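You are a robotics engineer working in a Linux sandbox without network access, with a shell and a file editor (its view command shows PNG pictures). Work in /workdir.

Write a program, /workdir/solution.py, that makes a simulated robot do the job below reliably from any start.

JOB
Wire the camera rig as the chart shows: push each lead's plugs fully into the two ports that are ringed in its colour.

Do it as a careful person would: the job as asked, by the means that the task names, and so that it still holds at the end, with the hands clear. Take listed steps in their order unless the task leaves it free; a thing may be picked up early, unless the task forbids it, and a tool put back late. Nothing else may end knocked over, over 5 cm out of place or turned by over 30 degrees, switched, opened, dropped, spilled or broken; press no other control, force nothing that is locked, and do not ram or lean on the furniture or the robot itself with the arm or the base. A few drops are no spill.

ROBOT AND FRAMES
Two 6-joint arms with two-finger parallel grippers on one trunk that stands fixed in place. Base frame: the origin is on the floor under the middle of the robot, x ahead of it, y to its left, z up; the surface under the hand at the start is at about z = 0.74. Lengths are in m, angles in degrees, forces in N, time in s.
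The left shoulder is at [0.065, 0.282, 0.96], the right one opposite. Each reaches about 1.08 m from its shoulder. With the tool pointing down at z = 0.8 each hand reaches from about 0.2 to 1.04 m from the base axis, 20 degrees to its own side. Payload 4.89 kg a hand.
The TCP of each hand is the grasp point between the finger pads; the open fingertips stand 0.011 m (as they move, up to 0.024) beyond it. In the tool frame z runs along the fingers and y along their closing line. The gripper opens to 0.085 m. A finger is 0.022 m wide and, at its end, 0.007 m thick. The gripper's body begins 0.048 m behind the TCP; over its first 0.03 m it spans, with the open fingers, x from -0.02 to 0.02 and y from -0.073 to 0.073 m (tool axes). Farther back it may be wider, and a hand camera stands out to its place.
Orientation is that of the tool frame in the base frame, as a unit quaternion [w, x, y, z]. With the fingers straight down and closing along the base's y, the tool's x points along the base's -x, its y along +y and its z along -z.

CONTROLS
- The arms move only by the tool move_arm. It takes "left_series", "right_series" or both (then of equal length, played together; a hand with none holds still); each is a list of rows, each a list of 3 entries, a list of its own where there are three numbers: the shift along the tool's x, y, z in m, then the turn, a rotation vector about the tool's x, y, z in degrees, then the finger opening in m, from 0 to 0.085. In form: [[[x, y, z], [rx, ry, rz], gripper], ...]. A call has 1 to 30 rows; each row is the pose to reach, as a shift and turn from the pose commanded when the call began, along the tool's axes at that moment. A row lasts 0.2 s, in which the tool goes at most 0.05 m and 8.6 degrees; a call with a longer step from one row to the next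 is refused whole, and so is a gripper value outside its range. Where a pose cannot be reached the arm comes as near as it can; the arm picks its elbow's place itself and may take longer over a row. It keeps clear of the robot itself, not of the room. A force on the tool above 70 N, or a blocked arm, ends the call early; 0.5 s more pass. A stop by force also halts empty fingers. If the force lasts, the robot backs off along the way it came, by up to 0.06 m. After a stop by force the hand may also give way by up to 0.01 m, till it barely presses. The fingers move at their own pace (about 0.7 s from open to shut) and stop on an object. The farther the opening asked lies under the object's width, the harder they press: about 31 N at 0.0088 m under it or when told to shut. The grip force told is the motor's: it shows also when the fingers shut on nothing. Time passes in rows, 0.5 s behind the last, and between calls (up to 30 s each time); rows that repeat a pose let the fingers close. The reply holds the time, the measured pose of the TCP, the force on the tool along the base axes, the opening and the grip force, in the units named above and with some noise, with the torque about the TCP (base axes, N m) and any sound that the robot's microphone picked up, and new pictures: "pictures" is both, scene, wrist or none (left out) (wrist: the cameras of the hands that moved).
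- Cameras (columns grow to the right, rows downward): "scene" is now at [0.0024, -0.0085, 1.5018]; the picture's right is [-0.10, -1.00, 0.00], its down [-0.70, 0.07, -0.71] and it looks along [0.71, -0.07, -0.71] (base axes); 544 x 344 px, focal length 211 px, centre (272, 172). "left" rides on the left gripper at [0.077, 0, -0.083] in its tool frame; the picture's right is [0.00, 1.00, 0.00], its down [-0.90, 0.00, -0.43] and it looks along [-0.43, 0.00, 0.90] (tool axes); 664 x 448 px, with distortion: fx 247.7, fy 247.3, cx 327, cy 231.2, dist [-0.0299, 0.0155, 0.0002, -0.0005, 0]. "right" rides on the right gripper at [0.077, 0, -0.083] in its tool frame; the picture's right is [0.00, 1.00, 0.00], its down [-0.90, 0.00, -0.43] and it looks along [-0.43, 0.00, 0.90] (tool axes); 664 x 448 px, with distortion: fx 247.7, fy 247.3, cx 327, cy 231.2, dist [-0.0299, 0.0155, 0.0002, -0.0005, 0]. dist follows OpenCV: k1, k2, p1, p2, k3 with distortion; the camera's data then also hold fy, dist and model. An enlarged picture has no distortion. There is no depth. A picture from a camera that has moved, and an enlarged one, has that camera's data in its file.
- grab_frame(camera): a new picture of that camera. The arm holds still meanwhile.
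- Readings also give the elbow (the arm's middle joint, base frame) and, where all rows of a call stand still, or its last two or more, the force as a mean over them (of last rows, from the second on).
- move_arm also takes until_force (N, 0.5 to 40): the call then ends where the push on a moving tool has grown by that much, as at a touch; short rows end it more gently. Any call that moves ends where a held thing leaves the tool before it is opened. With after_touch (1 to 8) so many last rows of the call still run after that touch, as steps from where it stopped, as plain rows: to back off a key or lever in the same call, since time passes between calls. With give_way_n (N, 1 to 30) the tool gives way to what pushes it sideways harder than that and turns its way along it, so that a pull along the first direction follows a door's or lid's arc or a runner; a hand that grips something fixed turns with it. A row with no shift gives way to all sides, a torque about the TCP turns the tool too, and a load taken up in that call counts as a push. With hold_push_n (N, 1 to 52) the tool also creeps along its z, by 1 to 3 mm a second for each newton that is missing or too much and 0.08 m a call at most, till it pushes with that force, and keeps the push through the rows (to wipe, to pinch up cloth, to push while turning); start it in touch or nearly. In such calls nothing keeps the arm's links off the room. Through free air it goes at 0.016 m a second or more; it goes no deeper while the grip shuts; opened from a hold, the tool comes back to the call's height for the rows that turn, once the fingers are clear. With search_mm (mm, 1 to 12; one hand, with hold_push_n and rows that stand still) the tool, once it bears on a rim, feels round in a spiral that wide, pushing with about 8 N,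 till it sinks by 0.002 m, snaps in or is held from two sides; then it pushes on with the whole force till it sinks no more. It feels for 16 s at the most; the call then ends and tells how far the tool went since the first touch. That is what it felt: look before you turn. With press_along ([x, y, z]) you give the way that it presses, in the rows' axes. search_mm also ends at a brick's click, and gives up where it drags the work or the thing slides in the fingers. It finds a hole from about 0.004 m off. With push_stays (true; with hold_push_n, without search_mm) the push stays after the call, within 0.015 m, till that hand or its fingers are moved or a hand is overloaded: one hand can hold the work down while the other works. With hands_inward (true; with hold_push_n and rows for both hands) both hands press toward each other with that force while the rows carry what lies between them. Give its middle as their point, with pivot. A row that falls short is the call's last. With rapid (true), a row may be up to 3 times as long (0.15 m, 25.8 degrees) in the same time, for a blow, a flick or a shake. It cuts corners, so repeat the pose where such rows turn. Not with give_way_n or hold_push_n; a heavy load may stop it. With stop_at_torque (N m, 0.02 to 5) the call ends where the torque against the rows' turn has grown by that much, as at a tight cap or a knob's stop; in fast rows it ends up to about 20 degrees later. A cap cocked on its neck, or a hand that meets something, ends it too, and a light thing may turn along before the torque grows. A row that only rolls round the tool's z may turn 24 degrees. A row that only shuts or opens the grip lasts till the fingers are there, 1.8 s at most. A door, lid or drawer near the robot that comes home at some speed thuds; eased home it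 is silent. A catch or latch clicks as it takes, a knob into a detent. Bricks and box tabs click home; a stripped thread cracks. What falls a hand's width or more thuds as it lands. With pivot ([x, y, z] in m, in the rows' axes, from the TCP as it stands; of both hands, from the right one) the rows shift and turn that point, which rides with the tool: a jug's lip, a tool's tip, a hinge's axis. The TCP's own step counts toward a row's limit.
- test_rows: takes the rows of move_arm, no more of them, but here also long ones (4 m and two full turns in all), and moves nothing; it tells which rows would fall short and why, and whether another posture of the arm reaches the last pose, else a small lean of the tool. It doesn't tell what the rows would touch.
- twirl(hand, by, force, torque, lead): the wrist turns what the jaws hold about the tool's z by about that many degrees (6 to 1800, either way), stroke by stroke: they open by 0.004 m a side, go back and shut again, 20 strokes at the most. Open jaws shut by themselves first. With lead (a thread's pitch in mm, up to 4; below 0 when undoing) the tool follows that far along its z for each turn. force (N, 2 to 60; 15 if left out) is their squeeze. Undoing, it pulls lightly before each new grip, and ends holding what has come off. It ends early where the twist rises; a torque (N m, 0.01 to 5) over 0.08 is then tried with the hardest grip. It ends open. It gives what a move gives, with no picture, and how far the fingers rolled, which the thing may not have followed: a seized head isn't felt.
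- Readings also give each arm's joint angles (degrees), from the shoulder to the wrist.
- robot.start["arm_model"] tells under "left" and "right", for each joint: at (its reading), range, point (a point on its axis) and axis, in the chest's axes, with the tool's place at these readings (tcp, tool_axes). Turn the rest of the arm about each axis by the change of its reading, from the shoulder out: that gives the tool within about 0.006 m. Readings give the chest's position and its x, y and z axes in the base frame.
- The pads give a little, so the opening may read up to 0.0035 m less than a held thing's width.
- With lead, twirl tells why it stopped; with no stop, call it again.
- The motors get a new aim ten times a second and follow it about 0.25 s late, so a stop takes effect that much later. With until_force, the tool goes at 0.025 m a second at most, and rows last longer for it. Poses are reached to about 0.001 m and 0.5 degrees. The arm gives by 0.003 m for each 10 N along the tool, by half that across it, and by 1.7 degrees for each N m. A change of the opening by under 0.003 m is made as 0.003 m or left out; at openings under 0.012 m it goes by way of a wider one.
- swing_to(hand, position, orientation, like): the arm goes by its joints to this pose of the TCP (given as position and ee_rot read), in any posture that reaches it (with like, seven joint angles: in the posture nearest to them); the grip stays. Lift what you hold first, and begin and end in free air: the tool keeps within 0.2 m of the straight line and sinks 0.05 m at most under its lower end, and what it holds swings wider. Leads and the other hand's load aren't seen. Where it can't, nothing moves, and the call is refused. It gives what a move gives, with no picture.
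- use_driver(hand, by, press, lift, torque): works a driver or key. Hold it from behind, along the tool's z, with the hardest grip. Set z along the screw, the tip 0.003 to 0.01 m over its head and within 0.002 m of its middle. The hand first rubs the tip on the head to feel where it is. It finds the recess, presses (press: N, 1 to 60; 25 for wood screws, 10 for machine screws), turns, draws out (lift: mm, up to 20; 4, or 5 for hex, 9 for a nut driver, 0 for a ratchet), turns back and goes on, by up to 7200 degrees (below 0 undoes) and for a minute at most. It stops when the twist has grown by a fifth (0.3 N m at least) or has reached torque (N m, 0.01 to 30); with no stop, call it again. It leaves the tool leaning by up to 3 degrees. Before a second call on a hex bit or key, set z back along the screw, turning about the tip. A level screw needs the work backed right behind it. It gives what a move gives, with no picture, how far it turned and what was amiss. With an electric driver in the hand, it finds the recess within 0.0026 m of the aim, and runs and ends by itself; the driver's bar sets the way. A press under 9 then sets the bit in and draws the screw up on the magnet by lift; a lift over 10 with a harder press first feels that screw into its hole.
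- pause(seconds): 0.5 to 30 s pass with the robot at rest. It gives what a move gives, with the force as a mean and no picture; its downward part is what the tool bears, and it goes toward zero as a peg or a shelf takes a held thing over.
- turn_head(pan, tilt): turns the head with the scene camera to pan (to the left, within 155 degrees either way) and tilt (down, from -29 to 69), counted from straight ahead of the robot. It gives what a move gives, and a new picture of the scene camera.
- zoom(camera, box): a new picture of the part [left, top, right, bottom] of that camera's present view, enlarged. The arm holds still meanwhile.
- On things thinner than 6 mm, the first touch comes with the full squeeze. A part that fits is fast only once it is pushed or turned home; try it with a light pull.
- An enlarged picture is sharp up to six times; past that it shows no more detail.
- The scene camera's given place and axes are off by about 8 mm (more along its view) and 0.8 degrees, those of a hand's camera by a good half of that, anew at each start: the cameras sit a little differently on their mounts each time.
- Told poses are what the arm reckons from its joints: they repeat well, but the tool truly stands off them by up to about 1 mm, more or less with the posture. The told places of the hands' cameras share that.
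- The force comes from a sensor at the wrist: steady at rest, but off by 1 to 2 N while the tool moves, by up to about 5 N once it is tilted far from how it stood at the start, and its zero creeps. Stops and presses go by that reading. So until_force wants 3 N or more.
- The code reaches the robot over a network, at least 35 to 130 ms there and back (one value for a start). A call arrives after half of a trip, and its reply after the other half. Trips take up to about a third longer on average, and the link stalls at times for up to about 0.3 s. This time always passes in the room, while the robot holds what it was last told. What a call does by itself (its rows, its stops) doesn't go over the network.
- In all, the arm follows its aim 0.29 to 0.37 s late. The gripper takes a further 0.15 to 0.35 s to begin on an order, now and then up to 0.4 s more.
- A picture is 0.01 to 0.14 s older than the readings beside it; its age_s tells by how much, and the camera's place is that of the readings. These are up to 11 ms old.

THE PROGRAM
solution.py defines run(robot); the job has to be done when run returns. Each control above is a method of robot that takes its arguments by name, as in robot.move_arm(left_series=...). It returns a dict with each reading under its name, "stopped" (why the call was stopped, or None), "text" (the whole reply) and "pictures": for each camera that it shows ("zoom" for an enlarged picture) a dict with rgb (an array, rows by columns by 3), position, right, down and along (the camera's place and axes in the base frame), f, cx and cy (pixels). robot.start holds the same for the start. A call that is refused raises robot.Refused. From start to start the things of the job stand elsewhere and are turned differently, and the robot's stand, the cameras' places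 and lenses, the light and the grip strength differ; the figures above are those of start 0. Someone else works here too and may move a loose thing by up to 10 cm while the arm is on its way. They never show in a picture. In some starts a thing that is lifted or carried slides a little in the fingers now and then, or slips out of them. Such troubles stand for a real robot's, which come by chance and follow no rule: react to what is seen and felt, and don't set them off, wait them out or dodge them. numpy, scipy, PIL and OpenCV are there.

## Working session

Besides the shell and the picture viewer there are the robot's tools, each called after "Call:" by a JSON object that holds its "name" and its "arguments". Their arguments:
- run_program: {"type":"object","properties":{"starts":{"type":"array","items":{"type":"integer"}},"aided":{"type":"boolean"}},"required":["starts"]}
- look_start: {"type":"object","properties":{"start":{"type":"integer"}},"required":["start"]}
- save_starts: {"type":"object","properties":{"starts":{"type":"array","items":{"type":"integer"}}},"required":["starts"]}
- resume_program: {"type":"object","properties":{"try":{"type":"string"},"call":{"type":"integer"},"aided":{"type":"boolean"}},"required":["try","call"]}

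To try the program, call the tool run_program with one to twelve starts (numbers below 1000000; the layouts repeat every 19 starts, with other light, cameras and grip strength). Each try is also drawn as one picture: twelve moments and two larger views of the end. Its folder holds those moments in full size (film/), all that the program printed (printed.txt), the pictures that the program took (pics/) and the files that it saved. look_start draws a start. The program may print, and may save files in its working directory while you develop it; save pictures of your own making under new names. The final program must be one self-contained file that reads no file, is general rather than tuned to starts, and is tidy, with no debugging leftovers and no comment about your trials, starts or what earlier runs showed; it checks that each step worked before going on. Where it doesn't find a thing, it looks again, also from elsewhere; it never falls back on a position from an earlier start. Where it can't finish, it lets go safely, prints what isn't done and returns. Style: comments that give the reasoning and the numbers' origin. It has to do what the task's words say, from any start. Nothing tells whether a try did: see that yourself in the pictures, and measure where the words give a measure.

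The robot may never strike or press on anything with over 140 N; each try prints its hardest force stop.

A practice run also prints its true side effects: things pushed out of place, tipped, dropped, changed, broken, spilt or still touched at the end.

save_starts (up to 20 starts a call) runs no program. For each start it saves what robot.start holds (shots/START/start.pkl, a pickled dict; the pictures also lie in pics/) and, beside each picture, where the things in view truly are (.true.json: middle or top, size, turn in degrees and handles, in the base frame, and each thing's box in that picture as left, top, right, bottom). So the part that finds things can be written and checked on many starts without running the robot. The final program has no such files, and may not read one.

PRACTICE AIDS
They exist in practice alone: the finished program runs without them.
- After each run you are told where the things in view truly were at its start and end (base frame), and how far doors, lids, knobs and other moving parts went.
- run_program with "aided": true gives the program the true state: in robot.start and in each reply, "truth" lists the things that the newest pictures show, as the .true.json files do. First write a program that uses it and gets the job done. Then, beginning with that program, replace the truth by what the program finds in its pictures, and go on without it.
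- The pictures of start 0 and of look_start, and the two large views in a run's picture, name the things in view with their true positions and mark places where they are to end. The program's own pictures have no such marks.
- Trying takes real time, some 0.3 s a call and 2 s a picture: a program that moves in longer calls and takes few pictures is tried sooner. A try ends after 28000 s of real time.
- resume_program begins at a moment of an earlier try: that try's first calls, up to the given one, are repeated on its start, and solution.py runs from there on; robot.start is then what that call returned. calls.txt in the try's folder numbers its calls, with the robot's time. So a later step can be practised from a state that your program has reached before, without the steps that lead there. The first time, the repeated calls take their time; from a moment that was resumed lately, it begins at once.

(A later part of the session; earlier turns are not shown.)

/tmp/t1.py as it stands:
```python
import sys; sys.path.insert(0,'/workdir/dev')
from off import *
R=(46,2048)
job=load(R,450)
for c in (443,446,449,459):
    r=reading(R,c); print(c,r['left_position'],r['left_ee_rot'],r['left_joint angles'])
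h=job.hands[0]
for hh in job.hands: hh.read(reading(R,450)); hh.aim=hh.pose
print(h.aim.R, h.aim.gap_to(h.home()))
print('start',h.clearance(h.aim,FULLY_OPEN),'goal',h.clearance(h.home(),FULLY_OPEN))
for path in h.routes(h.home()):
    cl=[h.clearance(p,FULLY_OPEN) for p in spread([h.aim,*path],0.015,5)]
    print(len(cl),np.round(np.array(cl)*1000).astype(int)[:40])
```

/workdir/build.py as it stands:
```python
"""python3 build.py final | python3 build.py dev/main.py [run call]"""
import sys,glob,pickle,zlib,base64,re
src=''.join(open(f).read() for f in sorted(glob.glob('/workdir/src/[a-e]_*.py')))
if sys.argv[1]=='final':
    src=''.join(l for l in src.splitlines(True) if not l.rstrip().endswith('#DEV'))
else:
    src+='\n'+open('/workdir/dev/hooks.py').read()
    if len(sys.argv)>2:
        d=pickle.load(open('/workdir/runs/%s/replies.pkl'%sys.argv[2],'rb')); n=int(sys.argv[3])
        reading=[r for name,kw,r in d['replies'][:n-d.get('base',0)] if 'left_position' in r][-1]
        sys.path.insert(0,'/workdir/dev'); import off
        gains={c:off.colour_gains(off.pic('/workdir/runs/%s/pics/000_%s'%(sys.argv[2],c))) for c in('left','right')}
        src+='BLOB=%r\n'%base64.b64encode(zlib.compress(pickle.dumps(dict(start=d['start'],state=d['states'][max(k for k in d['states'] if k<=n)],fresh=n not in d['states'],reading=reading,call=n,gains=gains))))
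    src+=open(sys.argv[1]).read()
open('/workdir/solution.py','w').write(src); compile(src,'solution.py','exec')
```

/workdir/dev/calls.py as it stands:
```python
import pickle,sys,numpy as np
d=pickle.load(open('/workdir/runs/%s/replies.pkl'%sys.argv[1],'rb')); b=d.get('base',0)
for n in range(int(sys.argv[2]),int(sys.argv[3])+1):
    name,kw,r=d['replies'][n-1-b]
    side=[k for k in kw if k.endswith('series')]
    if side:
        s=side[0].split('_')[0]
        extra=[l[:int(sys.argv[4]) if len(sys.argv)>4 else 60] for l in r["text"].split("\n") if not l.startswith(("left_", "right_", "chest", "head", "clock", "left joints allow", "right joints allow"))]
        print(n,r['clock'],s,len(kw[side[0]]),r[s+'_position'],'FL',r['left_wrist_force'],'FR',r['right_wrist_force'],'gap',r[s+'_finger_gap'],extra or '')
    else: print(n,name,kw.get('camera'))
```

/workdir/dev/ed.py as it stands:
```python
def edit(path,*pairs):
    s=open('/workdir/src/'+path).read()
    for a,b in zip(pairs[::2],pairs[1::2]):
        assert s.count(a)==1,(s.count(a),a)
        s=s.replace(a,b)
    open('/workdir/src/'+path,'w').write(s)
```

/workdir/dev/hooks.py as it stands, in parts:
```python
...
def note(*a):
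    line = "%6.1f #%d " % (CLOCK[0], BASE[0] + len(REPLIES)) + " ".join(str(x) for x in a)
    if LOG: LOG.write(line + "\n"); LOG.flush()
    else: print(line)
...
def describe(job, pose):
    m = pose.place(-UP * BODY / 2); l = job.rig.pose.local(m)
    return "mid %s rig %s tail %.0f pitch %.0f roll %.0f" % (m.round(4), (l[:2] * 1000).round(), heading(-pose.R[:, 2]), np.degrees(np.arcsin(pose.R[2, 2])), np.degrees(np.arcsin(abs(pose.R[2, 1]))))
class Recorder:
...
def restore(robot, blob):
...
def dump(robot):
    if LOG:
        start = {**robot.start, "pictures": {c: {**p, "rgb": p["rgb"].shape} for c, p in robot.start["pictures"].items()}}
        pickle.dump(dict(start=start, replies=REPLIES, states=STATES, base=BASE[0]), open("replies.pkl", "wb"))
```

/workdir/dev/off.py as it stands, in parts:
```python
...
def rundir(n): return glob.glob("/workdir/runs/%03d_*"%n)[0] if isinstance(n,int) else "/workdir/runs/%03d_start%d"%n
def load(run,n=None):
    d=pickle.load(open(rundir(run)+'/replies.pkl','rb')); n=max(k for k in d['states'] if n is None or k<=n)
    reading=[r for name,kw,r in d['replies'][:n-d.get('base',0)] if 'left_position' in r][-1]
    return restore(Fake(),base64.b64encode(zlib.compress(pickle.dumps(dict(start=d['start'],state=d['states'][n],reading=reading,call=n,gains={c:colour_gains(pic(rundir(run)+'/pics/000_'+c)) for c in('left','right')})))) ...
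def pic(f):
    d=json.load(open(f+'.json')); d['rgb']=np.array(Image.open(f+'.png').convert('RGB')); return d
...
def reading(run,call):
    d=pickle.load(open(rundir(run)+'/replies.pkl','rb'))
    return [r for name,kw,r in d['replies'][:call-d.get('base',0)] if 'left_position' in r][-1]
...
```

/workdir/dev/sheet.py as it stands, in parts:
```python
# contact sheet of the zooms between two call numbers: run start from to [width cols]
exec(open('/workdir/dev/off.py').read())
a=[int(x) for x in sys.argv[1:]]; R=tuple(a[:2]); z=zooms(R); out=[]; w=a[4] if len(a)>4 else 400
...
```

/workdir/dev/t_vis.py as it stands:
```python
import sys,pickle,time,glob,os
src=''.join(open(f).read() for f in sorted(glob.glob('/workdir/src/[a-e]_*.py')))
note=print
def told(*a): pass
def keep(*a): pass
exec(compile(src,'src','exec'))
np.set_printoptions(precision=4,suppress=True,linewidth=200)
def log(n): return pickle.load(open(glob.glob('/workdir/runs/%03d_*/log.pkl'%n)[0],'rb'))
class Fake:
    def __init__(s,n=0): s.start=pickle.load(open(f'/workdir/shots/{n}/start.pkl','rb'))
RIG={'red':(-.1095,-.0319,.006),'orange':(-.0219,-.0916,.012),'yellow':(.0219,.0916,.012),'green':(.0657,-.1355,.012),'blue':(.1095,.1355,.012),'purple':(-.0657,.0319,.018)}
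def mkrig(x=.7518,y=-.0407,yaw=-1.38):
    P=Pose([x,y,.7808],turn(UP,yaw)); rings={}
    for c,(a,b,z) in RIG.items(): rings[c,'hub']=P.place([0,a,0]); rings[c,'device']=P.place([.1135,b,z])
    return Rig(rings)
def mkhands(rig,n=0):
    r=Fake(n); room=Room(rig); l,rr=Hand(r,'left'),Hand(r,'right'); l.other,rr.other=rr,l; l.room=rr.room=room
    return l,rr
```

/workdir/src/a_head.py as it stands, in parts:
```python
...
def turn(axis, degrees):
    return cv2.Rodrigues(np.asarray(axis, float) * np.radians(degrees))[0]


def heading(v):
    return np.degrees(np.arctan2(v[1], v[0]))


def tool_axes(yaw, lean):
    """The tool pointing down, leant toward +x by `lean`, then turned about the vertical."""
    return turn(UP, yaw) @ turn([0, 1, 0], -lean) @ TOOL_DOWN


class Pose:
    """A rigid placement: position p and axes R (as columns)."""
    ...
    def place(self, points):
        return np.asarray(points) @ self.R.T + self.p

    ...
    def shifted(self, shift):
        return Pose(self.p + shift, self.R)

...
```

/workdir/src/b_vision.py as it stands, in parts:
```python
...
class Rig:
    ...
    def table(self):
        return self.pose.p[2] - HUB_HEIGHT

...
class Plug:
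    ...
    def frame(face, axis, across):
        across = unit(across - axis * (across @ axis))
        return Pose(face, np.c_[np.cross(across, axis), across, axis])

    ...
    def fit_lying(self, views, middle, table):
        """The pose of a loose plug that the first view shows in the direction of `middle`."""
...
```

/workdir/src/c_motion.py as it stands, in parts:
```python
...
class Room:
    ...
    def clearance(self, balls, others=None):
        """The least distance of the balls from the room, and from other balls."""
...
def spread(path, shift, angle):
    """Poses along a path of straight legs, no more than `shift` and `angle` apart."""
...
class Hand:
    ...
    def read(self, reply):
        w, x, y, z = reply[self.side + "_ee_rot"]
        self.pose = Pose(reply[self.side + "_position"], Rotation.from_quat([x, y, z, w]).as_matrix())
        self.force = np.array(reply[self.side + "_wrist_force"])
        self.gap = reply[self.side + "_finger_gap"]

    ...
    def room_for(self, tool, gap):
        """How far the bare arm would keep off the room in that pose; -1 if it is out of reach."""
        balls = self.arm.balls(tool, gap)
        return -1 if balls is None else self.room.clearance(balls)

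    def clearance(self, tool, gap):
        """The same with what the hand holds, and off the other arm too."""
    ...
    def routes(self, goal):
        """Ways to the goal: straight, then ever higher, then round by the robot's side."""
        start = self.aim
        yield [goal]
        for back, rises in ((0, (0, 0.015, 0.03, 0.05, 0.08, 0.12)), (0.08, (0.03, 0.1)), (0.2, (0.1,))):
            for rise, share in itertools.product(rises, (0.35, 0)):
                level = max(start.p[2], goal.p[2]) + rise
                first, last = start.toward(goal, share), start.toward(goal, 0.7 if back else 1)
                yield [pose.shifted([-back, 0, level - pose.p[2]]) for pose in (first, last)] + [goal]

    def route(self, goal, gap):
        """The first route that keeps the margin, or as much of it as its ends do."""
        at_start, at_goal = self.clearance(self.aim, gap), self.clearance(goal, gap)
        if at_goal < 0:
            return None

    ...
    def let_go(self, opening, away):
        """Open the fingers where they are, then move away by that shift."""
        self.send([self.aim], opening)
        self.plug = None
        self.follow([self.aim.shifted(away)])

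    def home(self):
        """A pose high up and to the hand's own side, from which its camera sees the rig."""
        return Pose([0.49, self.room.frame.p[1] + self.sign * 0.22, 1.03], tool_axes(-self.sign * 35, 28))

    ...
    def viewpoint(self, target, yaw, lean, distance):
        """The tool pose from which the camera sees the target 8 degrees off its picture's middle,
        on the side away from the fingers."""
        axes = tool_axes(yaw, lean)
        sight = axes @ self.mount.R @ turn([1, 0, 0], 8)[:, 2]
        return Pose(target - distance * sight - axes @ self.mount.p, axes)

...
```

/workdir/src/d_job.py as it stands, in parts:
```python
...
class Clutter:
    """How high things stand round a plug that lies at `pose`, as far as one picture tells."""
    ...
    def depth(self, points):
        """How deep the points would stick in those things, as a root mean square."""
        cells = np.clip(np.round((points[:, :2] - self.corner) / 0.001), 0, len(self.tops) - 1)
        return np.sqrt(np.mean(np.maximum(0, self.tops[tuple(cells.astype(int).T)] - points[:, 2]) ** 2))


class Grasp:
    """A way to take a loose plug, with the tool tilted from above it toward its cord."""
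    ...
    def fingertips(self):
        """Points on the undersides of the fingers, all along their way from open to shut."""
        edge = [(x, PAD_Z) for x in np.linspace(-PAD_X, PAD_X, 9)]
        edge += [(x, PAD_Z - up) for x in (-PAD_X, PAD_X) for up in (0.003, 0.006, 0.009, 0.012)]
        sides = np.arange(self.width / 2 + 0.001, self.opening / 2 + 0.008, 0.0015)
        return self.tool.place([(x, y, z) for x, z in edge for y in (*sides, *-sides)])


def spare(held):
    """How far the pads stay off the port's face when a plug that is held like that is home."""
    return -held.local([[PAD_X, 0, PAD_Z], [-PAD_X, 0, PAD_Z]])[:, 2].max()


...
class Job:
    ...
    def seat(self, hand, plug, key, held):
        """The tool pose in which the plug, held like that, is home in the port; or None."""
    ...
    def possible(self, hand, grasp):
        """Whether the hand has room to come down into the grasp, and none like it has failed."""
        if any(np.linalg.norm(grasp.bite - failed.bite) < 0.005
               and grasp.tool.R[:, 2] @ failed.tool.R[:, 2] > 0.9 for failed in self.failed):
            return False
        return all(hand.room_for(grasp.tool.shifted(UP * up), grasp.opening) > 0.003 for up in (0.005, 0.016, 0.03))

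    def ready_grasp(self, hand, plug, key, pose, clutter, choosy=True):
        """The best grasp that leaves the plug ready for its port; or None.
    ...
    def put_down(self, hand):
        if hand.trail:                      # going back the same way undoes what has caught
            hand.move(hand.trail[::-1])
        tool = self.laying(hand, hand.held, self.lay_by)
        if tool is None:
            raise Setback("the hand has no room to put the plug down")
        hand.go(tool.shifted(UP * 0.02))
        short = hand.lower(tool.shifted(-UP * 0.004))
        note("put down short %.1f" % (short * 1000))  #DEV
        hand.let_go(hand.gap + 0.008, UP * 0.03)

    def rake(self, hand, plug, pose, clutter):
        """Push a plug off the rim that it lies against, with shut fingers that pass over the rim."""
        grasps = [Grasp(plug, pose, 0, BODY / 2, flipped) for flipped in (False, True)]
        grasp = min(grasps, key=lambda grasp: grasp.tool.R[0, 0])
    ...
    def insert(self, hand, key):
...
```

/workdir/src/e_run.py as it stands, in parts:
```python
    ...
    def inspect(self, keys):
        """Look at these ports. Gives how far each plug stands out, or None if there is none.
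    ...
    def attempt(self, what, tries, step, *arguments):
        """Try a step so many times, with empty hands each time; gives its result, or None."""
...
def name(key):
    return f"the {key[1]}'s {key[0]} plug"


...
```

```bash
cd /workdir && python3 - <<'EOF'
s=open('dev/off.py').read()
s=s.replace("""pic(rundir(run)+'/pics/000_'+c)""","""pic(first(run)+'/pics/000_'+c)""")
s=s.replace("def load(run","""def first(run):
    d=rundir(run); return [x for x in sorted(glob.glob('/workdir/runs/*_'+d.split('_')[-1])) if os.path.exists(x+'/pics/000_left.json')][-1]
def load(run""")
open('dev/off.py','w').write(s)
EOF
python3 /tmp/t1.py
```

```text
443 [0.6637, 0.3703, 0.9136] [-0.045, -0.001, 0.999, -0.002] [-7.9, 23.4, 0.0, 95.1, 113.3, 90.5, -7.8]
446 [0.6508, 0.322, 0.798] [0.134, 0.848, -0.257, 0.443] [-20.0, 44.7, 0.0, 131.1, 216.2, 48.6, 142.1]
449 [0.617, 0.3452, 0.89] [0.134, 0.848, -0.257, 0.444] [-25.1, 25.1, 0.0, 138.7, 200.5, 45.4, 136.6]
459 [0.617, 0.344, 0.8912] [0.134, 0.848, -0.257, 0.444] [-24.9, 24.9, 0.0, 138.7, 200.5, 45.5, 136.8]
[[ 0.4738 -0.5547  0.684 ]
 [-0.3168 -0.832  -0.4554]
 [ 0.8217 -0.001  -0.5699]] (np.float64(0.19999192521606496), np.float64(179.05853655260472))
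start 0.10407291817863856 goal 0.1892005657950085
37 [  104   109   113 -1000 -1000 -1000 -1000 -1000 -1000 -1000 -1000 -1000 -1000   161   164   167   171   175   179   183   186   188   189   191   192   193   194   194   195   195   194   194   193
   192   191   190   189]
39 [  104   109   113   118 -1000 -1000 -1000 -1000 -1000 -1000 -1000 -1000 -1000   162   166   169   173   176   179   182   184   186   188   190   191   193   193   194   194   195   194   194   194
   193   192   191   190   189   189]
48 [  104   104   104   104   104   104   104   104   104   104   104   109   113 -1000 -1000 -1000 -1000 -1000 -1000 -1000 -1000 -1000 -1000   164   167   171   174   178   180   183   186   188   189
   191   192   193   194   194   195   195]
39 [  104   109   113   118 -1000 -1000 -1000 -1000 -1000 -1000 -1000 -1000 -1000   162   166   169   173   176   179   182   184   186   188   190   191   193   193   194   194   195   194   194   194
   193   192   191   190   189   189]
49 [  104   104   104   104   104   104   104   104   104   104   104   104   109   113 -1000 -1000 -1000 -1000 -1000 -1000 -1000 -1000 -1000 -1000   164   167   171   174   178   180   183   186   188
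   189   191   192   193   194   194   195]
41 [  104   109   113   118 -1000 -1000 -1000 -1000 -1000 -1000 -1000 -1000 -1000   162   166   169   173   176   179   182   184   186   188   190   191   193   193   194   194   195   194   194   194
   193   192   191   190   189   189   189]
52 [  104   104   104   104   104   104   104   104   104   104   104   104   104   109   113 -1000 -1000 -1000 -1000 -1000 -1000 -1000 -1000 -1000 -1000   164   167   171   174   178   180   183   186
   188   189   191   192   193   194   194]
43 [  104   108   113   117 -1000 -1000 -1000 -1000 -1000 -1000 -1000 -1000 -1000 -1000   162   166   169   173   176   179   182   184   186   188   190   191   193   193   194   194   195   194   194
   194   193   192   191   190   189   189]
54 [  104   104   104   104   104   104   104   104   104   104   104   104   104   104   109   113 -1000 -1000 -1000 -1000 -1000 -1000 -1000 -1000 -1000 -1000   164   167   171   174   178   180   183
   186   188   189   191   192   193   194]
47 [  104   108   111   115 -1000 -1000 -1000 -1000 -1000 -1000 -1000 -1000 -1000 -1000 -1000 -1000   162   166   169   173   176   179   182   184   186   188   190   191   193   193   194   194   195
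   194   194   194   193   192   191   190]
58 [  104   104   104   104   104   104   104   104   104   104   104   104   104   104   104   104   109   113 -1000 -1000 -1000 -1000 -1000 -1000 -1000 -1000 -1000 -1000   164   167   171   174   178
   180   183   186   188   189   191   192]
51 [  104   107   111   114   117 -1000 -1000 -1000 -1000 -1000 -1000 -1000 -1000 -1000 -1000 -1000 -1000 -1000   162   166   169   173   176   179   182   184   186   188   190   191   193   193   194
   194   195   194   194   194   193   192]
63 [  104   104   104   104   104   104   104   104   104   104   104   104   104   104   104   104   104   104   104   109   113 -1000 -1000 -1000 -1000 -1000 -1000 -1000 -1000 -1000 -1000   164   167
   171   174   178   180   183   186   188]
40 [  104   109   115   120 -1000 -1000 -1000 -1000 -1000 -1000 -1000 -1000 -1000 -1000 -1000 -1000 -1000 -1000   189   191   193   196   198   199   201   202   203   204   205   204   204   203   201
   200   199   197   195   193   191   189]
51 [  104   106   107   109   111   112   114   116   118   120   122   125   127   129   134   138   142   147 -1000 -1000 -1000 -1000 -1000 -1000 -1000 -1000 -1000 -1000 -1000   189   191   193   196
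   198   199   201   202   203   204   205]
44 [  104   108   112   117   121 -1000 -1000 -1000 -1000 -1000 -1000 -1000 -1000 -1000 -1000 -1000 -1000 -1000 -1000 -1000   183   186   189   191   193   196   198   199   201   202   203   204   205
   204   204   203   201   200   199   197]
55 [  104   105   107   108   109   110   112   113   115   116   118   119   121   122   124   126   127   129   134   138   142   147 -1000 -1000 -1000 -1000 -1000 -1000 -1000 -1000 -1000   183   186
   189   191   193   196   198   199   201]
50 [  104   109   114   119 -1000 -1000 -1000 -1000 -1000 -1000 -1000 -1000 -1000 -1000 -1000 -1000 -1000 -1000 -1000 -1000 -1000 -1000 -1000 -1000   198   199   199   200   201   203   204   205   206
   207   209   210   210   216   220   223]
61 [  104   107   109   112   115 -1000 -1000 -1000 -1000 -1000 -1000 -1000 -1000 -1000 -1000 -1000 -1000   175   179   179   179   180   186   193   200   207   206   205 -1000 -1000 -1000 -1000 -1000
 -1000 -1000   198   199   199   200   201]
```

```bash
cd /workdir && awk -F'#' '{n=$2+0; if (n>=669) print}' runs/046_start2048/log.txt | grep -v "push left\|standing\|register\|find" | cut -c1-200 | head -40
cat > /tmp/t2.py <<'EOF'
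import sys; sys.path.insert(0,'/workdir/dev')
from off import *
R=(46,2048)
job=load(R,560)
h=job.hands[0]; plug=job.plugs['yellow']
for hh in job.hands: hh.read(reading(R,560)); hh.aim=hh.pose
mid=np.array([0.6451,0.3537,0.7512]); ax=-turn(UP,-40)[:,0]
pose=plug.frame(mid+ax*BODY/2,ax,np.cross(UP,ax))
key=('yellow','hub'); print(job.rig.plugged, job.room.sides)
for tilt in range(30,61,5):
    g=Grasp(plug,pose,tilt,0.02)
    print(tilt,job.possible(h,g),[round(h.room_for(g.tool.shifted(UP*u),g.opening),4) for u in (.005,.016,.03)],[bool(job.seat(h,plug,key,Grasp(plug,pose,tilt+s,0.024).held)) for s in (-6,6)])
EOF
python3 /tmp/t2.py
```

```text
 984.7 #672 lying yellow left mid [0.6671 0.3237 0.7521] rig [-16. 263.] tail -24 pitch -5 roll 0 share 1.00
 984.7 #672 ready grasp tilt 50 back 20.0 spare 5.1 depth 0.00
 987.3 #674 lying2 yellow mid [0.6681 0.323  0.7508] rig [-15. 263.] tail -24 pitch -3 roll 0 share 0.98
 987.3 #674 ready grasp tilt 45 back 20.0 spare 4.4 depth 0.00
 992.1 #677 descent short -2.7 miss [-0.1  0.1 -2.7] z 3.8 [-0.3  0.1  2.5]
 998.4 #682   feel 0.3
1000.3 #683   feel 0.5
1002.1 #684   feel 0.1
1004.0 #685   feel 0.9
1005.8 #686   feel 0.6
1007.6 #687   feel 0.8
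1018.0 #688   feel 0.4
1022.2 #692 sight ('yellow', 'hub') share 0.94 moved in hand [-0.5 -0.3  0.3] [-0.   3.8 -0. ] y -0.3 spare 3.6
1032.2 #699    call left 3  ['heard: snap'] F [ 1.6 -3.1  8.8] gap 0.012
1036.2 #702 DONE ('yellow', 'hub')
1055.5 #713 MISSING []
{('green', 'hub'), ('red', 'device'), ('purple', 'device'), ('yellow', 'device'), ('blue', 'device'), ('orange', 'device'), ('blue', 'hub'), ('orange', 'hub'), ('green', 'device')} {'left': (array([0.6842, 0.6635, 0.7807]), array([0.0707, 0.9975, 0.    ]))}
30 True [np.float64(0.0135), np.float64(0.0245), np.float64(0.0385)] [True, True]
35 True [np.float64(0.0136), np.float64(0.0246), np.float64(0.0386)] [True, True]
40 True [np.float64(0.0137), np.float64(0.0247), np.float64(0.0387)] [True, True]
45 True [np.float64(0.0136), np.float64(0.0246), np.float64(0.0386)] [True, True]
50 True [np.float64(0.0136), np.float64(0.0246), np.float64(0.0386)] [True, True]
55 True [np.float64(0.0135), np.float64(0.0227), np.float64(0.0271)] [True, True]
60 False [np.float64(-0.0008), np.float64(0.0088), np.float64(0.0132)] [True, True]
```

```bash
cd /workdir && cat >> /tmp/t2.py <<'EOF'
v1,v2=at(job,R,560),at(job,R,562)
pose,share=plug.fit_lying([v1,v2],mid,job.rig.table()); print(describe(job,pose),share)
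cl=Clutter(v1,plug,pose,job.rig.table(),0.05)
for ch in (True,False): print(job.ready_grasp(h,plug,key,pose,cl,ch))
for tilt in range(30,61,5):
    g=Grasp(plug,pose,tilt,0.02)
    print(tilt,job.possible(h,g),spare(g.held),cl.depth(g.fingertips()),[bool(job.seat(h,plug,key,Grasp(plug,pose,tilt+s,0.024).held)) for s in (-6,6)])
cv2.imwrite('/workdir/dev/m1.png',np.hstack([v1.rgb,v2.rgb])[...,::-1]*255)
EOF
python3 /tmp/t2.py | tail -14;  awk -F'#' '{n=$2+0; if (n>=514 && n<=572) print}' runs/046_start2048/log.txt | grep "lying \|SETB"|cut -c1-150
```

```text
55 True [np.float64(0.0135), np.float64(0.0227), np.float64(0.0271)] [True, True]
60 False [np.float64(-0.0008), np.float64(0.0088), np.float64(0.0132)] [True, True]
mid [0.6451 0.3537 0.7512] rig [-37. 293.] tail -40 pitch -0 roll 0 1.0
   0.0 #515 ready grasp tilt 50 back 20.0 spare 5.1 depth 0.00
<replay.Grasp object at 0x7f7f0ceca9d0>
   0.0 #515 ready grasp tilt 50 back 20.0 spare 5.1 depth 0.00
<replay.Grasp object at 0x7f7f0ceca1d0>
30 True 0.003545514625165043 0.0 [True, True]
35 True 0.00361651937587223 0.0 [True, True]
40 True 0.003940492839075836 0.0 [True, True]
45 True 0.00444365081389593 0.0 [True, True]
50 True 0.005065201999202592 0.0 [True, True]
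55 True 0.0057434540500468515 0.0 [True, True]
60 False 0.006401926491577185 0.0 [True, True]
 747.9 #514 SETBACK the hub's yellow plug the fingers met something over the plug
 754.5 #520 lying yellow left mid [0.6877 0.3166 0.7516] rig [  6. 256.] tail -21 pitch -3 roll 0 share 1.00
 767.4 #530 lying yellow left mid [0.6876 0.3162 0.7513] rig [  5. 256.] tail -21 pitch -3 roll 0 share 1.00
 788.2 #545 lying yellow left mid [0.6494 0.3555 0.752 ] rig [-33. 295.] tail -42 pitch 1 roll 0 share 1.00
 807.7 #560 lying yellow left mid [0.6453 0.3538 0.7521] rig [-37. 293.] tail -40 pitch 1 roll 0 share 1.00
 825.1 #572 SETBACK the hub's yellow plug the plug does not come to lie so that it can be taken[ WARN:0@1.155] global loadsave.cpp:1063 imwrite_ Unsupported depth image for selected encoder is fallbacked to CV_8U.
```

```bash
cd /workdir && ls runs/046_start2048 | head; diff <(cat src_bak_040/d_job.py) src/d_job.py; awk -F'#' '{n=$2+0; if (n<445) print}' runs/046_start2048/log.txt | grep -v "push left\|standing\|register\|find" | cut -c1-200 | head -90
```

```text
calls.txt
film
film.png
log.txt
pics
printed.txt
replies.pkl
solution.py
290c290
<                 self.take(hand, plug, grasp)
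---
>                 self.take(hand, plug, grasp, askew=pose.p[2] > self.rig.table() + 0.02)     # it hangs
310c310,311
<     def take(self, hand, plug, grasp):
---
>     def take(self, hand, plug, grasp, askew=False):
>         """With `askew`, a grip across the corners of a flat plug will do as well."""
328c329
<         flat = abs(gap - plug.width) < 0.0012
---
>         flat = abs(gap - plug.width) < 0.0012 or askew and plug.width < gap < np.hypot(plug.width, plug.thickness)
422,425c423,425
<         Their loops stand behind the hub, up to 0.12 m high, and a hand that is caught in one drags
<         the rig, at 6 N. So the hand turns while it is over the table, to lean away from them, and
<         then slides along 0.04 m in front of the ports, feeling for a cord. After a snag it goes
<         over the loops instead.
---
>         Their loops stand behind the hub, up to 0.12 m high, and may hang out over the tray. So the
>         hand turns while it is over the table, to lean away from them, and then slides along 0.04 m
>         in front of the ports. After a snag there it goes over the loops instead.
431c431
<         hand.go(start)
---
>         hand.feel_to(start)
434c434
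<         hand.go(end, until_force=4.5)
---
>         hand.feel_to(end)
 455.8 #312 lying yellow left mid [0.6467 0.3534 0.7522] rig [-36. 293.] tail -30 pitch 1 roll 0 share 1.00
 455.8 #312 ready grasp tilt 50 back 20.0 spare 5.1 depth 0.00
 458.7 #314 lying2 yellow mid [0.6473 0.3527 0.7507] rig [-35. 292.] tail -30 pitch 0 roll 0 share 1.00
 458.7 #314 ready grasp tilt 50 back 20.0 spare 5.1 depth 0.00
 463.5 #317 descent short -2.2 miss [-0.1 -0.4 -2.2] z 3.8 [-0.1 -0.5  3.9]
 468.5 #321 SETBACK the hub's yellow plug the fingers shut to 0 mm, which is not the plug's size
 476.1 #327 lying yellow left mid [0.6873 0.3165 0.7523] rig [  5. 256.] tail -21 pitch -3 roll 0 share 1.00
 476.1 #327 any grasp (40, 4, np.float64(1.86)) least depth 1.86
 478.6 #329 lying2 yellow mid [0.6882 0.3161 0.7514] rig [  6. 255.] tail -21 pitch -2 roll 0 share 0.95
 478.6 #329 any grasp None least depth 2.13
 482.8 #331    call left 5 stopped in row 5 (left hand): the force on the tool changed by as much [] F [0.4 0.2 1.3] gap 0.0
 486.1 #333 rake short 4.8 way [ 0.36  0.93 -0.  ] [ 0.7 -0.2  0.1]
 489.2 #337 lying yellow left mid [0.6869 0.3168 0.7523] rig [  5. 256.] tail -21 pitch -1 roll 0 share 1.00
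 489.2 #337 any grasp (40, 4, np.float64(1.82)) least depth 1.82
 491.7 #339 lying2 yellow mid [0.6881 0.3161 0.7508] rig [  6. 255.] tail -21 pitch -3 roll 0 share 0.97
 491.7 #339 any grasp (40, 4, np.float64(2.03)) least depth 2.03
 491.7 #339 spot mid [0.6422 0.3204 0.7502] rig [-40. 259.] tail -31 pitch -0 roll 0 15
 496.6 #342    call left 5 stopped in row 4 (left hand): the force on the tool changed by as much [] F [-0.1 -0.3  0.4] gap 0.0189
 497.8 #343    call left 4 stopped in row 3 (left hand): the force on the tool changed by as much [] F [-0.2 -0.2  1.2] gap 0.0189
 497.8 #343 descent short 6.6 miss [ 0.2 -0.3  6.6] z 12.3 [-0.2 -0.2  1.2]
 499.1 #344 SETBACK the hub's yellow plug the fingers met something over the plug
 506.3 #350 lying yellow left mid [0.687  0.3167 0.7525] rig [  6. 256.] tail -21 pitch -3 roll 0 share 1.00
 506.3 #350 any grasp (-40, 4, np.float64(1.61)) least depth 1.53
 509.1 #352 lying2 yellow mid [0.6874 0.3164 0.7505] rig [  6. 256.] tail -21 pitch -0 roll 0 share 1.00
 509.1 #352 any grasp None least depth 1.40
 513.1 #354    call left 5 stopped in row 5 (left hand): the force on the tool changed by as much [] F [0.6 0.1 1.3] gap 0.0
 516.4 #356 rake short 4.7 way [ 0.36  0.93 -0.  ] [ 0.8 -0.4  0.2]
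 519.5 #360 lying yellow left mid [0.6871 0.3166 0.7525] rig [  6. 256.] tail -21 pitch -2 roll 0 share 1.00
 519.5 #360 any grasp (-40, 4, np.float64(1.65)) least depth 1.58
 522.1 #362 lying2 yellow mid [0.6874 0.3166 0.7508] rig [  6. 256.] tail -21 pitch -0 roll 0 share 1.00
 522.1 #362 any grasp (-40, 4, np.float64(1.63)) least depth 1.51
 522.1 #362 spot mid [0.6424 0.3604 0.7502] rig [-39. 299.] tail -35 pitch -0 roll 0 15
 526.9 #365    call left 5 stopped in row 5 (left hand): the force on the tool changed by as much [] F [ 1.5 -0.6  0.3] gap 0.0184
 528.0 #366    call left 4 stopped in row 3 (left hand): the force on the tool changed by as much [] F [ 1.5 -0.7  0.4] gap 0.0184
 528.0 #366 descent short 5.0 miss [-0.1  0.6  5. ] z 11.2 [ 1.5 -0.7  0.4]
 529.4 #367 SETBACK the hub's yellow plug the fingers met something over the plug
 536.0 #373 lying yellow left mid [0.6873 0.3166 0.7522] rig [  5. 256.] tail -21 pitch -3 roll 0 share 1.00
 536.0 #373 any grasp (-40, 10, np.float64(2.46)) least depth 1.39
 538.6 #375 lying2 yellow mid [0.6875 0.3165 0.7506] rig [  6. 255.] tail -21 pitch -0 roll 0 share 1.00
 538.6 #375 any grasp None least depth 1.42
 542.7 #377    call left 5 stopped in row 5 (left hand): the force on the tool changed by as much [] F [0.1 0.5 1.5] gap 0.0
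 546.0 #379 rake short 4.7 way [ 0.36  0.93 -0.  ] [ 0.6 -0.1 -0.1]
 549.1 #383 lying yellow left mid [0.6871 0.3167 0.7523] rig [  5. 256.] tail -21 pitch -2 roll 0 share 1.00
 549.1 #383 any grasp (-40, 10, np.float64(2.38)) least depth 1.39
 551.8 #385 lying2 yellow mid [0.6874 0.3165 0.7506] rig [  5. 256.] tail -21 pitch -0 roll 1 share 1.00
 551.8 #385 any grasp (40, 10, np.float64(2.13)) least depth 1.31
 551.8 #385 spot mid [0.6422 0.3204 0.7502] rig [-40. 259.] tail -31 pitch -0 roll 0 15
 558.2 #388    call left 5 stopped in row 4 (left hand): the force on the tool changed by as much [] F [0. 0. 2.] gap 0.0192
 559.4 #389    call left 5 stopped in row 3 (left hand): the force on the tool changed by as much [] F [ 0.1 -0.1  1.5] gap 0.0192
 559.4 #389 descent short 9.6 miss [0.7 0.1 9.6] z 15.5 [ 0.1 -0.1  1.5]
 560.7 #390 SETBACK the hub's yellow plug the fingers met something over the plug
 568.0 #396 lying orange right mid [ 0.7175 -0.2424  0.7522] rig [  39. -303.] tail 40 pitch -1 roll 0 share 1.00
 568.0 #396 any grasp (0, 14, np.float64(0.0)) least depth 0.00
 570.5 #398 lying2 orange mid [ 0.7184 -0.2427  0.7514] rig [  40. -303.] tail 40 pitch -1 roll 0 share 1.00
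 570.5 #398 any grasp (0, 14, np.float64(0.0)) least depth 0.00
 570.5 #398 spot mid [ 0.6391 -0.1996  0.7502] rig [ -40. -261.] tail 31 pitch -0 roll 0 15
 575.8 #401 descent short -2.2 miss [ 0.1  0.7 -2.2] z 4.4 [0.4 0.3 1.2]
 584.0 #406    call right 6 stopped in row 6 (right hand): the force on the tool changed by as muc [] F [0.4 1.  0.9] gap 0.012
 584.0 #406 put down short 5.4
 588.7 #411 lying orange right mid [ 0.641  -0.2005  0.7516] rig [ -38. -262.] tail 26 pitch -3 roll 0 share 1.00
 588.7 #411 ready grasp tilt 50 back 20.0 spare 5.1 depth 0.00
 591.3 #413 lying2 orange mid [ 0.6418 -0.2003  0.7504] rig [ -37. -261.] tail 26 pitch -1 roll 0 share 0.99
 591.3 #413 ready grasp tilt 50 back 20.0 spare 5.1 depth 0.00
 596.5 #416    call right 5 stopped in row 5 (right hand): the force on the tool changed by as muc [] F [ 0.   0.  -1.4] gap 0.0192
 596.5 #416 descent short -1.5 miss [-0.1  0.2 -1.5] z 4.3 [ 0.   0.  -1.4]
 602.8 #421   feel 1.5
 604.6 #422   feel 0.8
 606.4 #423   feel 0.3
 608.3 #424   feel 1.6
 610.1 #425   feel 1.1
 611.9 #426   feel 0.8
 622.2 #427   feel 1.3
 626.5 #431 sight ('orange', 'hub') share 1.00 moved in hand [ 0.2  0.2 -0.2] [0.  1.6 0. ] y 0.2 spare 4.9
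 636.5 #438    call right 3  ['heard: snap'] F [-0.5 -1.8 10.8] gap 0.012
 640.6 #441 DONE ('orange', 'hub')
```

```bash
cd /workdir && cat dev/m7.py; echo ----; cat dev/ed.py; echo ----; tail -32 runs/044_start2048/solution.py | cut -c1-200; grep -n "#30[0-9]\|#31[0-9]" runs/040_start2048/log.txt | cut -c1-200
```

```text
def run(robot):
    robot=Recorder(robot)
    try:
        job=restore(robot,BLOB); job.withdraw(); hand,other=job.hands; job.find_rig(hand); key=("yellow","hub")
        port=job.rig.port(key); R=job.rig.pose.R; yaw=heading(R[:,0])
        opts=[Pose(port+UP*(PAD_Z+0.002),tool_axes(yaw+a,0)) for a in (-90,90)]
        note([hand.room_for(o.shifted(UP*.004),0.04) for o in opts])
        tool=max(opts,key=lambda o:hand.room_for(o.shifted(UP*.004),0.04))
        other.go(other.viewpoint(port+UP*.025,60,55,0.33),FULLY_OPEN)
        def look():
            other.look(around(port+UP*.03,.07)); robot.zoom(camera="scene",box=[210,130,300,187])
        look()
        hand.go(tool.shifted(UP*0.06),0.04)
        hand.follow([tool],speed=.05,until_force=5); look()
        hand.send([hand.aim],0); note("gap",hand.gap); look()
        hand.follow([hand.aim.shifted(R@[0.03,0,0.05])],speed=.05,until_force=4); note(hand.force); look()
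        hand.let_go(0.03,UP*0.06); look()
        hand.park(); look()
    except Exception: note(traceback.format_exc()); print("CRASH")
    dump(robot)
----
def edit(path,*pairs):
    s=open('/workdir/src/'+path).read()
    for a,b in zip(pairs[::2],pairs[1::2]):
        assert s.count(a)==1,(s.count(a),a)
        s=s.replace(a,b)
    open('/workdir/src/'+path,'w').write(s)
----

ROWS=[[[0.002186945332018731, -0.00040792484892578437, -0.000915361528331293], [0.06101182413708953, -1.9104635622422015, -0.7192512655789352], 0.0], [[0.00656083599605615, -0.001223774546777249, -0.0
def run(robot):
    x=robot.move_arm(left_series=ROWS,until_force=4.5)
    print(x['clock'],x['left_position'],x['left_wrist_force'],x['left_finger_gap'],x['stopped'],[l for l in x['text'].split('\n') if 'heard' in l])
184: 435.3 #301 lying yellow left mid [0.6466 0.3533 0.7524] rig [-36. 293.] tail -30 pitch 0 roll 0 share 1.00
185: 435.3 #301 ready grasp tilt 50 back 20.0 spare 5.1 depth 0.00
186: 438.2 #303 lying2 yellow mid [0.6472 0.3527 0.7507] rig [-35. 292.] tail -30 pitch 0 roll 0 share 1.00
187: 438.2 #303 ready grasp tilt 50 back 20.0 spare 5.1 depth 0.00
188: 443.0 #306    call left 5 stopped in row 5 (left hand): the force on the tool changed by as much [] F [-0.2 -0.9  1.2] gap 0.0184
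189: 443.0 #306 descent short -2.2 miss [ 0.3  0.5 -2.2] z 3.8 [-0.2 -0.9  1.2]
190: 447.1 #310 find 9.1 [0. 0. 0.]
191: 447.1 #310 register [11] 11 rig mm/deg [0.24 0.5  0.03] nudges [-0.   0.  -0.  -0.6  0.6  0.9]
192: 451.3 #311    call left 15  ['heard: pop'] F [ 1.4 -1.6 -0.6] gap 0.012
193: 466.9 #316 register [7, 6] 13 rig mm/deg [-0.37 -0.4  -0.02] nudges [-0.5  0.3  0.9  0.7  0.3  0.8  1.1  0.5 -0.  -0.5  0.7  0.2]
194: 466.9 #316 sight ('yellow', 'hub') share 0.98 moved in hand [ -0.8  -0.4 -18.2] [-0.   1.4 -0. ] y -0.4 spare -13.5
195: 466.9 #316 SETBACK the hub's yellow plug as the plug is held, the hand cannot bring it to the port
196: 478.2 #319    call left 6 stopped in row 6 (left hand): the force on the tool changed by as much [] F [ 0.  -0.8  1.7] gap 0.0115
197: 478.2 #319 put down short 3.1
```

```bash
cd /workdir && cat > /tmp/e1.py <<'EOF'
import sys; sys.path.insert(0,'/workdir/dev')
from ed import edit
edit('c_motion.py','''                yield [pose.shifted([-back, 0, level - pose.p[2]]) for pose in (first, last)] + [goal]
''','''                yield [pose.shifted([-back, 0, level - pose.p[2]]) for pose in (first, last)] + [goal]
        # The shortest turn may lead over the wrist's stop. Pointing down, it can turn the other way.
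        yaws = np.linspace(*(heading(np.cross(pose.R[:, 1], UP)) for pose in (start, goal)), 3)
        for rise in (0.03, 0.1):
            places = np.linspace(start.p, goal.p, 3) * [1, 1, 0] + UP * (max(start.p[2], goal.p[2]) + rise)
            yield [Pose(place, tool_axes(yaw, 0)) for place, yaw in zip(places, yaws)] + [goal]
''')
edit('d_job.py','''        hand.let_go(hand.gap + 0.008, UP * 0.03)

    def rake''','''        hand.let_go(hand.gap + 0.008, UP * 0.03)
        # What failed at this place did so with a plug that lay otherwise.
        self.failed = [grasp for grasp in self.failed if np.linalg.norm(grasp.bite - self.lay_by.p) > 0.05]

    def rake''')
EOF
python3 /tmp/e1.py
cat > /tmp/t1.py <<'EOF'
import sys; sys.path.insert(0,'/workdir/dev')
from off import *
R=(46,2048)
job=load(R,450)
for hh in job.hands: hh.read(reading(R,450)); hh.aim=hh.pose
h=job.hands[0]
print([ (p.p.round(3),round(heading(np.cross(p.R[:,1],UP)))) for p in h.route(h.home(),FULLY_OPEN)])
rng=np.random.default_rng(0); plug=job.plugs['yellow']
for h in job.hands:
  h.other.aim=h.other.pose=h.other.home()
  n=[0,0,0,0]; t=time.time()
  while n[0]<60:
    mid=job.room.frame.place([rng.uniform(-.14,.08),h.sign*rng.uniform(.18,.4),0.01-HUB_HEIGHT]); ax=turn(UP,rng.uniform(0,360))[:,0]
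    pose=plug.frame(mid+ax*BODY/2,ax,np.cross(UP,ax))
    gs=[Grasp(plug,pose,rng.choice([0,20,-20,40,-40]),0.014,rng.random()<.5) for _ in range(2)]
    if not all(job.possible(h,g) for g in gs): continue
    n[0]+=1
    h.aim=gs[0].tool.shifted(UP*.04)
    n[1]+=not h.route(gs[1].tool.shifted(UP*.016),.02); n[2]+=not h.route(h.home(),FULLY_OPEN)
    h.aim=h.viewpoint(job.room.frame.place([-.03,h.sign*.31,-HUB_HEIGHT]),0,-5,.27)
    n[3]+=not h.route(gs[0].tool.shifted(UP*.04),.04)
  print(h.side,n,time.time()-t)
EOF
python3 /tmp/t1.py
```

```text
[(array([0.617, 0.345, 1.06 ]), 146), (array([0.554, 0.313, 1.06 ]), 56), (array([0.49, 0.28, 1.06]), -35), (array([0.49, 0.28, 1.03]), -35)]
left [60, 0, 1, 0] 3.508758783340454
right [60, 0, 0, 0] 3.6152005195617676
```

```bash
cd /workdir && python3 - <<'EOF'
s=open('/tmp/t1.py').read()
s=s.replace("n[0]<60","n[0]<400").replace("    h.aim=h.viewpoint","""    if not h.route(h.home(),FULLY_OPEN):
        print(h.side,h.aim.p,gs[0].tilt,round(heading(np.cross(h.aim.R[:,1],UP))),'lean',round(np.degrees(np.arcsin(h.aim.R[2,0]))),np.round(np.array([h.clearance(p,FULLY_OPEN) for p in spread([h.aim,*list(h.routes(h.home()))[-2]],0.015,5)])*1000).astype(int)[:30])
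    h.aim=h.viewpoint""")
open('/tmp/t1.py','w').write(s)
EOF
python3 /tmp/t1.py
```

```text
[(array([0.617, 0.345, 1.06 ]), 146), (array([0.554, 0.313, 1.06 ]), 56), (array([0.49, 0.28, 1.06]), -35), (array([0.49, 0.28, 1.03]), -35)]
left [0.5728 0.3718 0.8107] 40 165 lean 40 [   57    71    86   101   116   130   143   143   144   145   145   146   147   147   148 -1000 -1000 -1000   152   154   156   158   160   161   163   165   167   169   171   172]
left [400, 0, 1, 0] 31.940059661865234
right [400, 1, 0, 0] 31.188860177993774
```

```bash
cd /workdir && cat > /tmp/e1.py <<'EOF'
import sys; sys.path.insert(0,'/workdir/dev')
from ed import edit
edit('c_motion.py','''        # The shortest turn may lead over the wrist's stop. Pointing down, it can turn the other way.
''','''        # The shortest turn may lead over the wrist's stop; pointing down, the hand can go either way.
''','''        for rise in (0.03, 0.1):
            places''','''        for rise, way in itertools.product((0.03, 0.1), (0, 180)):
            places''','zip(places, yaws)] + [goal]','zip(places, yaws + [0, way, 0])] + [goal]')
EOF
python3 /tmp/e1.py; python3 /tmp/t1.py
cat > dev/m8.py <<'EOF'
def run(robot):
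    robot=Recorder(robot)
    try:
        job=restore(robot,BLOB); hand=job.hands[0]; key=("yellow","hub"); plug=job.plugs["yellow"]
        mid=np.array([0.6472,0.3527,0.7507]); ax=-turn(UP,-30)[:,0]
        pose=plug.frame(mid+ax*BODY/2,ax,np.cross(UP,ax))
        hand.plug=plug; hand.held=Grasp(plug,pose,50,0.02).held; hand.opening=0.; job.lay_by=pose
        def peek():
            robot.zoom(camera="scene",box=[150,110,290,200])
        for nm in ("put_down","back_out"):
            o=job if nm=="put_down" else hand
            def wrap(f):
                def g(*a):
                    peek(); f(*a); peek()
                return g
            setattr(o,nm,wrap(getattr(o,nm)))
        job.attempt(name(key),1,job.insert,hand,key)
        job.attempt(name(key),3,job.wire,key)
        note(job.inspect(job.rig.plugged))
    except Exception: note(traceback.format_exc()); print("CRASH")
    dump(robot)
EOF
python3 build.py dev/m8.py 040_start2048 310
```

```text
[(array([0.617, 0.345, 1.06 ]), 146), (array([0.554, 0.313, 1.06 ]), 56), (array([0.49, 0.28, 1.06]), -35), (array([0.49, 0.28, 1.03]), -35)]
left [0.5728 0.3718 0.8107] 40 165 lean 40 [   57    71    86   100   115   130   142   143   143   143   144   144   145   145   146   146   147   147   148 -1000 -1000 -1000 -1000   152   154   156   158   160   161   163]
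left [400, 0, 1, 0] 39.54726719856262
right [400, 1, 0, 0] 34.93114638328552
```

Call:
{"name": "resume_program", "arguments": {"try": "040_start2048", "call": 310}}

```text
start 2048: the program ran to its end; ended at 556 s after 69 calls; force stops 0; side effects: none; picture: runs/048_start2048/film.png
truly, at the start (base frame, m): blue lead middle [0.749, 0.478, 0.746]; blue plug middle [0.632, 0.496, 0.75], turned -89.0 degrees; blue plug middle [0.632, 0.457, 0.75], turned -89.0 degrees; yellow lead middle [0.751, 0.396, 0.746]; yellow plug middle [0.63, 0.414, 0.75], turned -89.0 degrees; yellow plug middle [0.631, 0.374, 0.75], turned -89.0 degrees; purple lead middle [0.752, 0.314, 0.746]; purple plug middle [0.634, 0.332, 0.75], turned -89.0 degrees; purple plug middle [0.634, 0.292, 0.75], turned -89.0 degrees; red lead middle [0.767, -0.185, 0.746]; red plug middle [0.648, -0.172, 0.75], turned -86.0 degrees; red plug middle [0.65, -0.212, 0.75], turned -87.0 degrees; orange lead middle [0.772, -0.266, 0.746]; orange plug middle [0.651, -0.254, 0.75], turned -86.0 degrees; orange plug middle [0.653, -0.294, 0.75], turned -87.0 degrees; green lead middle [0.776, -0.349, 0.746]
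truly, at the end (base frame, m): blue lead middle [0.746, 0.256, 0.84]; blue plug middle [0.681, 0.171, 0.795], turned -89.0 degrees; blue plug middle [0.795, 0.197, 0.808], turned -90.0 degrees; yellow lead middle [0.737, 0.173, 0.862]; yellow plug middle [0.681, 0.082, 0.792], turned -154.0 degrees; yellow plug middle [0.795, 0.151, 0.804], turned -90.0 degrees; purple lead middle [0.813, 0.192, 0.793]; purple plug middle [0.688, 0.298, 0.751], turned -135.0 degrees; purple plug middle [0.795, 0.092, 0.812], turned -90.0 degrees; red lead middle [0.822, -0.072, 0.788]; red plug middle [0.795, 0.027, 0.8], turned -92.0 degrees; red plug middle [0.701, -0.179, 0.751], turned -49.0 degrees; orange lead middle [0.829, -0.126, 0.786]; orange plug middle [0.794, -0.033, 0.804], turned -91.0 degrees; orange plug middle [0.717, -0.243, 0.75], turned -50.0 degrees; green lead middle [0.72, -0.012, 0.823]
the hub's yellow plug: something held the hand back on its way
```

```bash
cd /workdir && grep -v "push left\|register\|find" runs/048_start2048/log.txt | cut -c1-190; python3 dev/calls.py 048_start2048 311 335 200; cat dev/sheet.py
```

```text
 449.1 #311   feel 0.5
 450.9 #312   feel 3.8
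 450.9 #312 SETBACK the hub's yellow plug something held the hand back on its way
 455.4 #315    call left 6 stopped in row 6 (left hand): the force on the tool changed by as much [] F [ 0.2 -0.6  1.7] gap 0.012
 455.4 #315 put down short 3.1
 466.1 #328 lying yellow left mid [0.849  0.2754 0.753 ] rig [167. 215.] tail 179 pitch -42 roll 11 share 0.00
 466.1 #329 lying yellow left mid [0.6625 0.3433 0.752 ] rig [-19. 282.] tail -31 pitch -3 roll 0 share 1.00
 466.1 #329 ready grasp tilt 50 back 20.0 spare 5.1 depth 0.00
 468.9 #331 lying2 yellow mid [0.6633 0.3426 0.7507] rig [-19. 282.] tail -31 pitch -2 roll 0 share 1.00
 468.9 #331 ready grasp tilt 50 back 20.0 spare 5.1 depth 0.00
 473.9 #334 descent short -2.4 miss [ 0.7 -0.5 -2.4] z 3.8 [-0.4 -1.   3.7]
 480.2 #339   feel 0.7
 482.1 #340   feel 0.6
 483.9 #341   feel 0.8
 485.8 #342   feel 0.4
 487.6 #343   feel 0.8
 489.5 #344   feel 0.8
 500.5 #345   feel 0.9
 504.7 #349 sight ('yellow', 'hub') share 1.00 moved in hand [-0.4 -0.3  0.2] [ 0.   2.4 -0. ] y -0.3 spare 5.6
 514.7 #356    call left 3  ['heard: snap'] F [ 1.6 -1.4  8. ] gap 0.012
 518.8 #359 DONE ('yellow', 'hub')
 533.8 #369 standing ('green', 'hub') out 0.1 share 3.43 of 4
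 533.8 #369 standing ('green', 'device') out -0.2 share 2.97 of 4
 533.8 #369 standing ('red', 'device') out -0.3 share 2.81 of 4
 533.8 #369 standing ('orange', 'device') out -0.1 share 3.30 of 4
 533.8 #369 standing ('blue', 'device') out 0.8 share 2.96 of 4
 533.8 #369 standing ('blue', 'hub') out -0.0 share 3.41 of 4
 533.8 #369 standing ('yellow', 'hub') out -0.0 share 3.42 of 4
 533.8 #369 standing ('purple', 'device') out -0.2 share 2.41 of 4
 533.8 #369 standing ('yellow', 'device') out 0.2 share 2.78 of 4
 555.4 #379 standing ('blue', 'device') out 0.9 share 4.44 of 8
 555.4 #379 {('green', 'hub'): np.float64(0.00010806799388608595), ('green', 'device'): np.float64(-0.00022503635441716214), ('red', 'device'): np.float64(-0.00032720536453361115), ('orange'
311 449.1 left 5 [0.6552, 0.3444, 0.806] FL [0.2, -0.6, -0.1] FR [0.7, -0.9, 0.5] gap 0.012 
312 450.9 left 5 [0.6488, 0.3441, 0.823] FL [0.9, -3.6, -2.4] FR [0.8, -1.2, 0.3] gap 0.012 
313 zoom scene
314 453.4 left 8 [0.6619, 0.3447, 0.7902] FL [0.0, -1.4, 0.2] FR [1.1, -1.2, 0.3] gap 0.012 
315 455.4 left 6 [0.6613, 0.3438, 0.7688] FL [0.2, -0.6, 1.7] FR [0.7, -0.9, 0.2] gap 0.012 ["stopped in row 6 (left hand): the force on the tool changed by as much as was asked; the commanded pose now lies on the row's line, as far along as the tool got"]
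316 456.7 left 1 [0.6613, 0.3438, 0.7688] FL [0.2, -0.9, 0.5] FR [0.8, -0.8, 0.1] gap 0.0203 
317 458.1 left 3 [0.6616, 0.3438, 0.7985] FL [0.0, -0.9, -0.4] FR [0.4, -0.8, 0.3] gap 0.0203 
318 zoom scene
319 zoom scene
320 459.7 left 4 [0.678, 0.3341, 0.8904] FL [0.2, -1.0, -0.2] FR [0.1, -1.0, 0.1] gap 0.0203 
321 zoom scene
322 zoom scene
323 zoom scene
324 463.1 left 12 [0.4903, 0.2795, 1.0303] FL [1.2, 0.0, -0.1] FR [0.8, -1.2, 0.7] gap 0.0851 
325 zoom left
326 466.1 left 8 [0.6633, 0.371, 0.9138] FL [0.6, -0.1, 0.2] FR [0.6, -1.5, 0.8] gap 0.0851 
327 zoom left
328 zoom left
329 zoom left
330 468.9 left 8 [0.6884, 0.3275, 0.8159] FL [0.1, -0.7, 0.7] FR [0.3, -1.3, 1.2] gap 0.0392 
331 zoom left
332 470.7 left 1 [0.6884, 0.3276, 0.8159] FL [0.0, -0.7, 0.4] FR [0.5, -0.9, 1.0] gap 0.0192 
333 472.1 left 3 [0.6766, 0.335, 0.7863] FL [0.2, -1.1, 0.5] FR [0.2, -1.6, 1.0] gap 0.0192 
334 473.9 left 5 [0.6778, 0.3339, 0.7678] FL [-0.4, -1.0, 3.7] FR [0.1, -1.5, 1.1] gap 0.0192 
335 474.8 left 1 [0.6777, 0.3339, 0.7679] FL [0.1, -1.1, 0.8] FR [0.3, -1.1, 1.0] gap 0.0192 
# contact sheet of the zooms between two call numbers: run start from to [width cols]
exec(open('/workdir/dev/off.py').read())
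a=[int(x) for x in sys.argv[1:]]; R=tuple(a[:2]); z=zooms(R); out=[]; w=a[4] if len(a)>4 else 400
for c in sorted(z):
    if a[2]<=c<=a[3]:
        im=cv2.resize(pic(rundir(R)+'/pics/%03d_zoom'%z[c][0])['rgb'],(w,w*27//40),interpolation=cv2.INTER_AREA); cv2.putText(im,str(c),(4,18),0,0.6,(255,0,0),2); out.append(im)
sheet(out,a[5] if len(a)>5 else 4)
```

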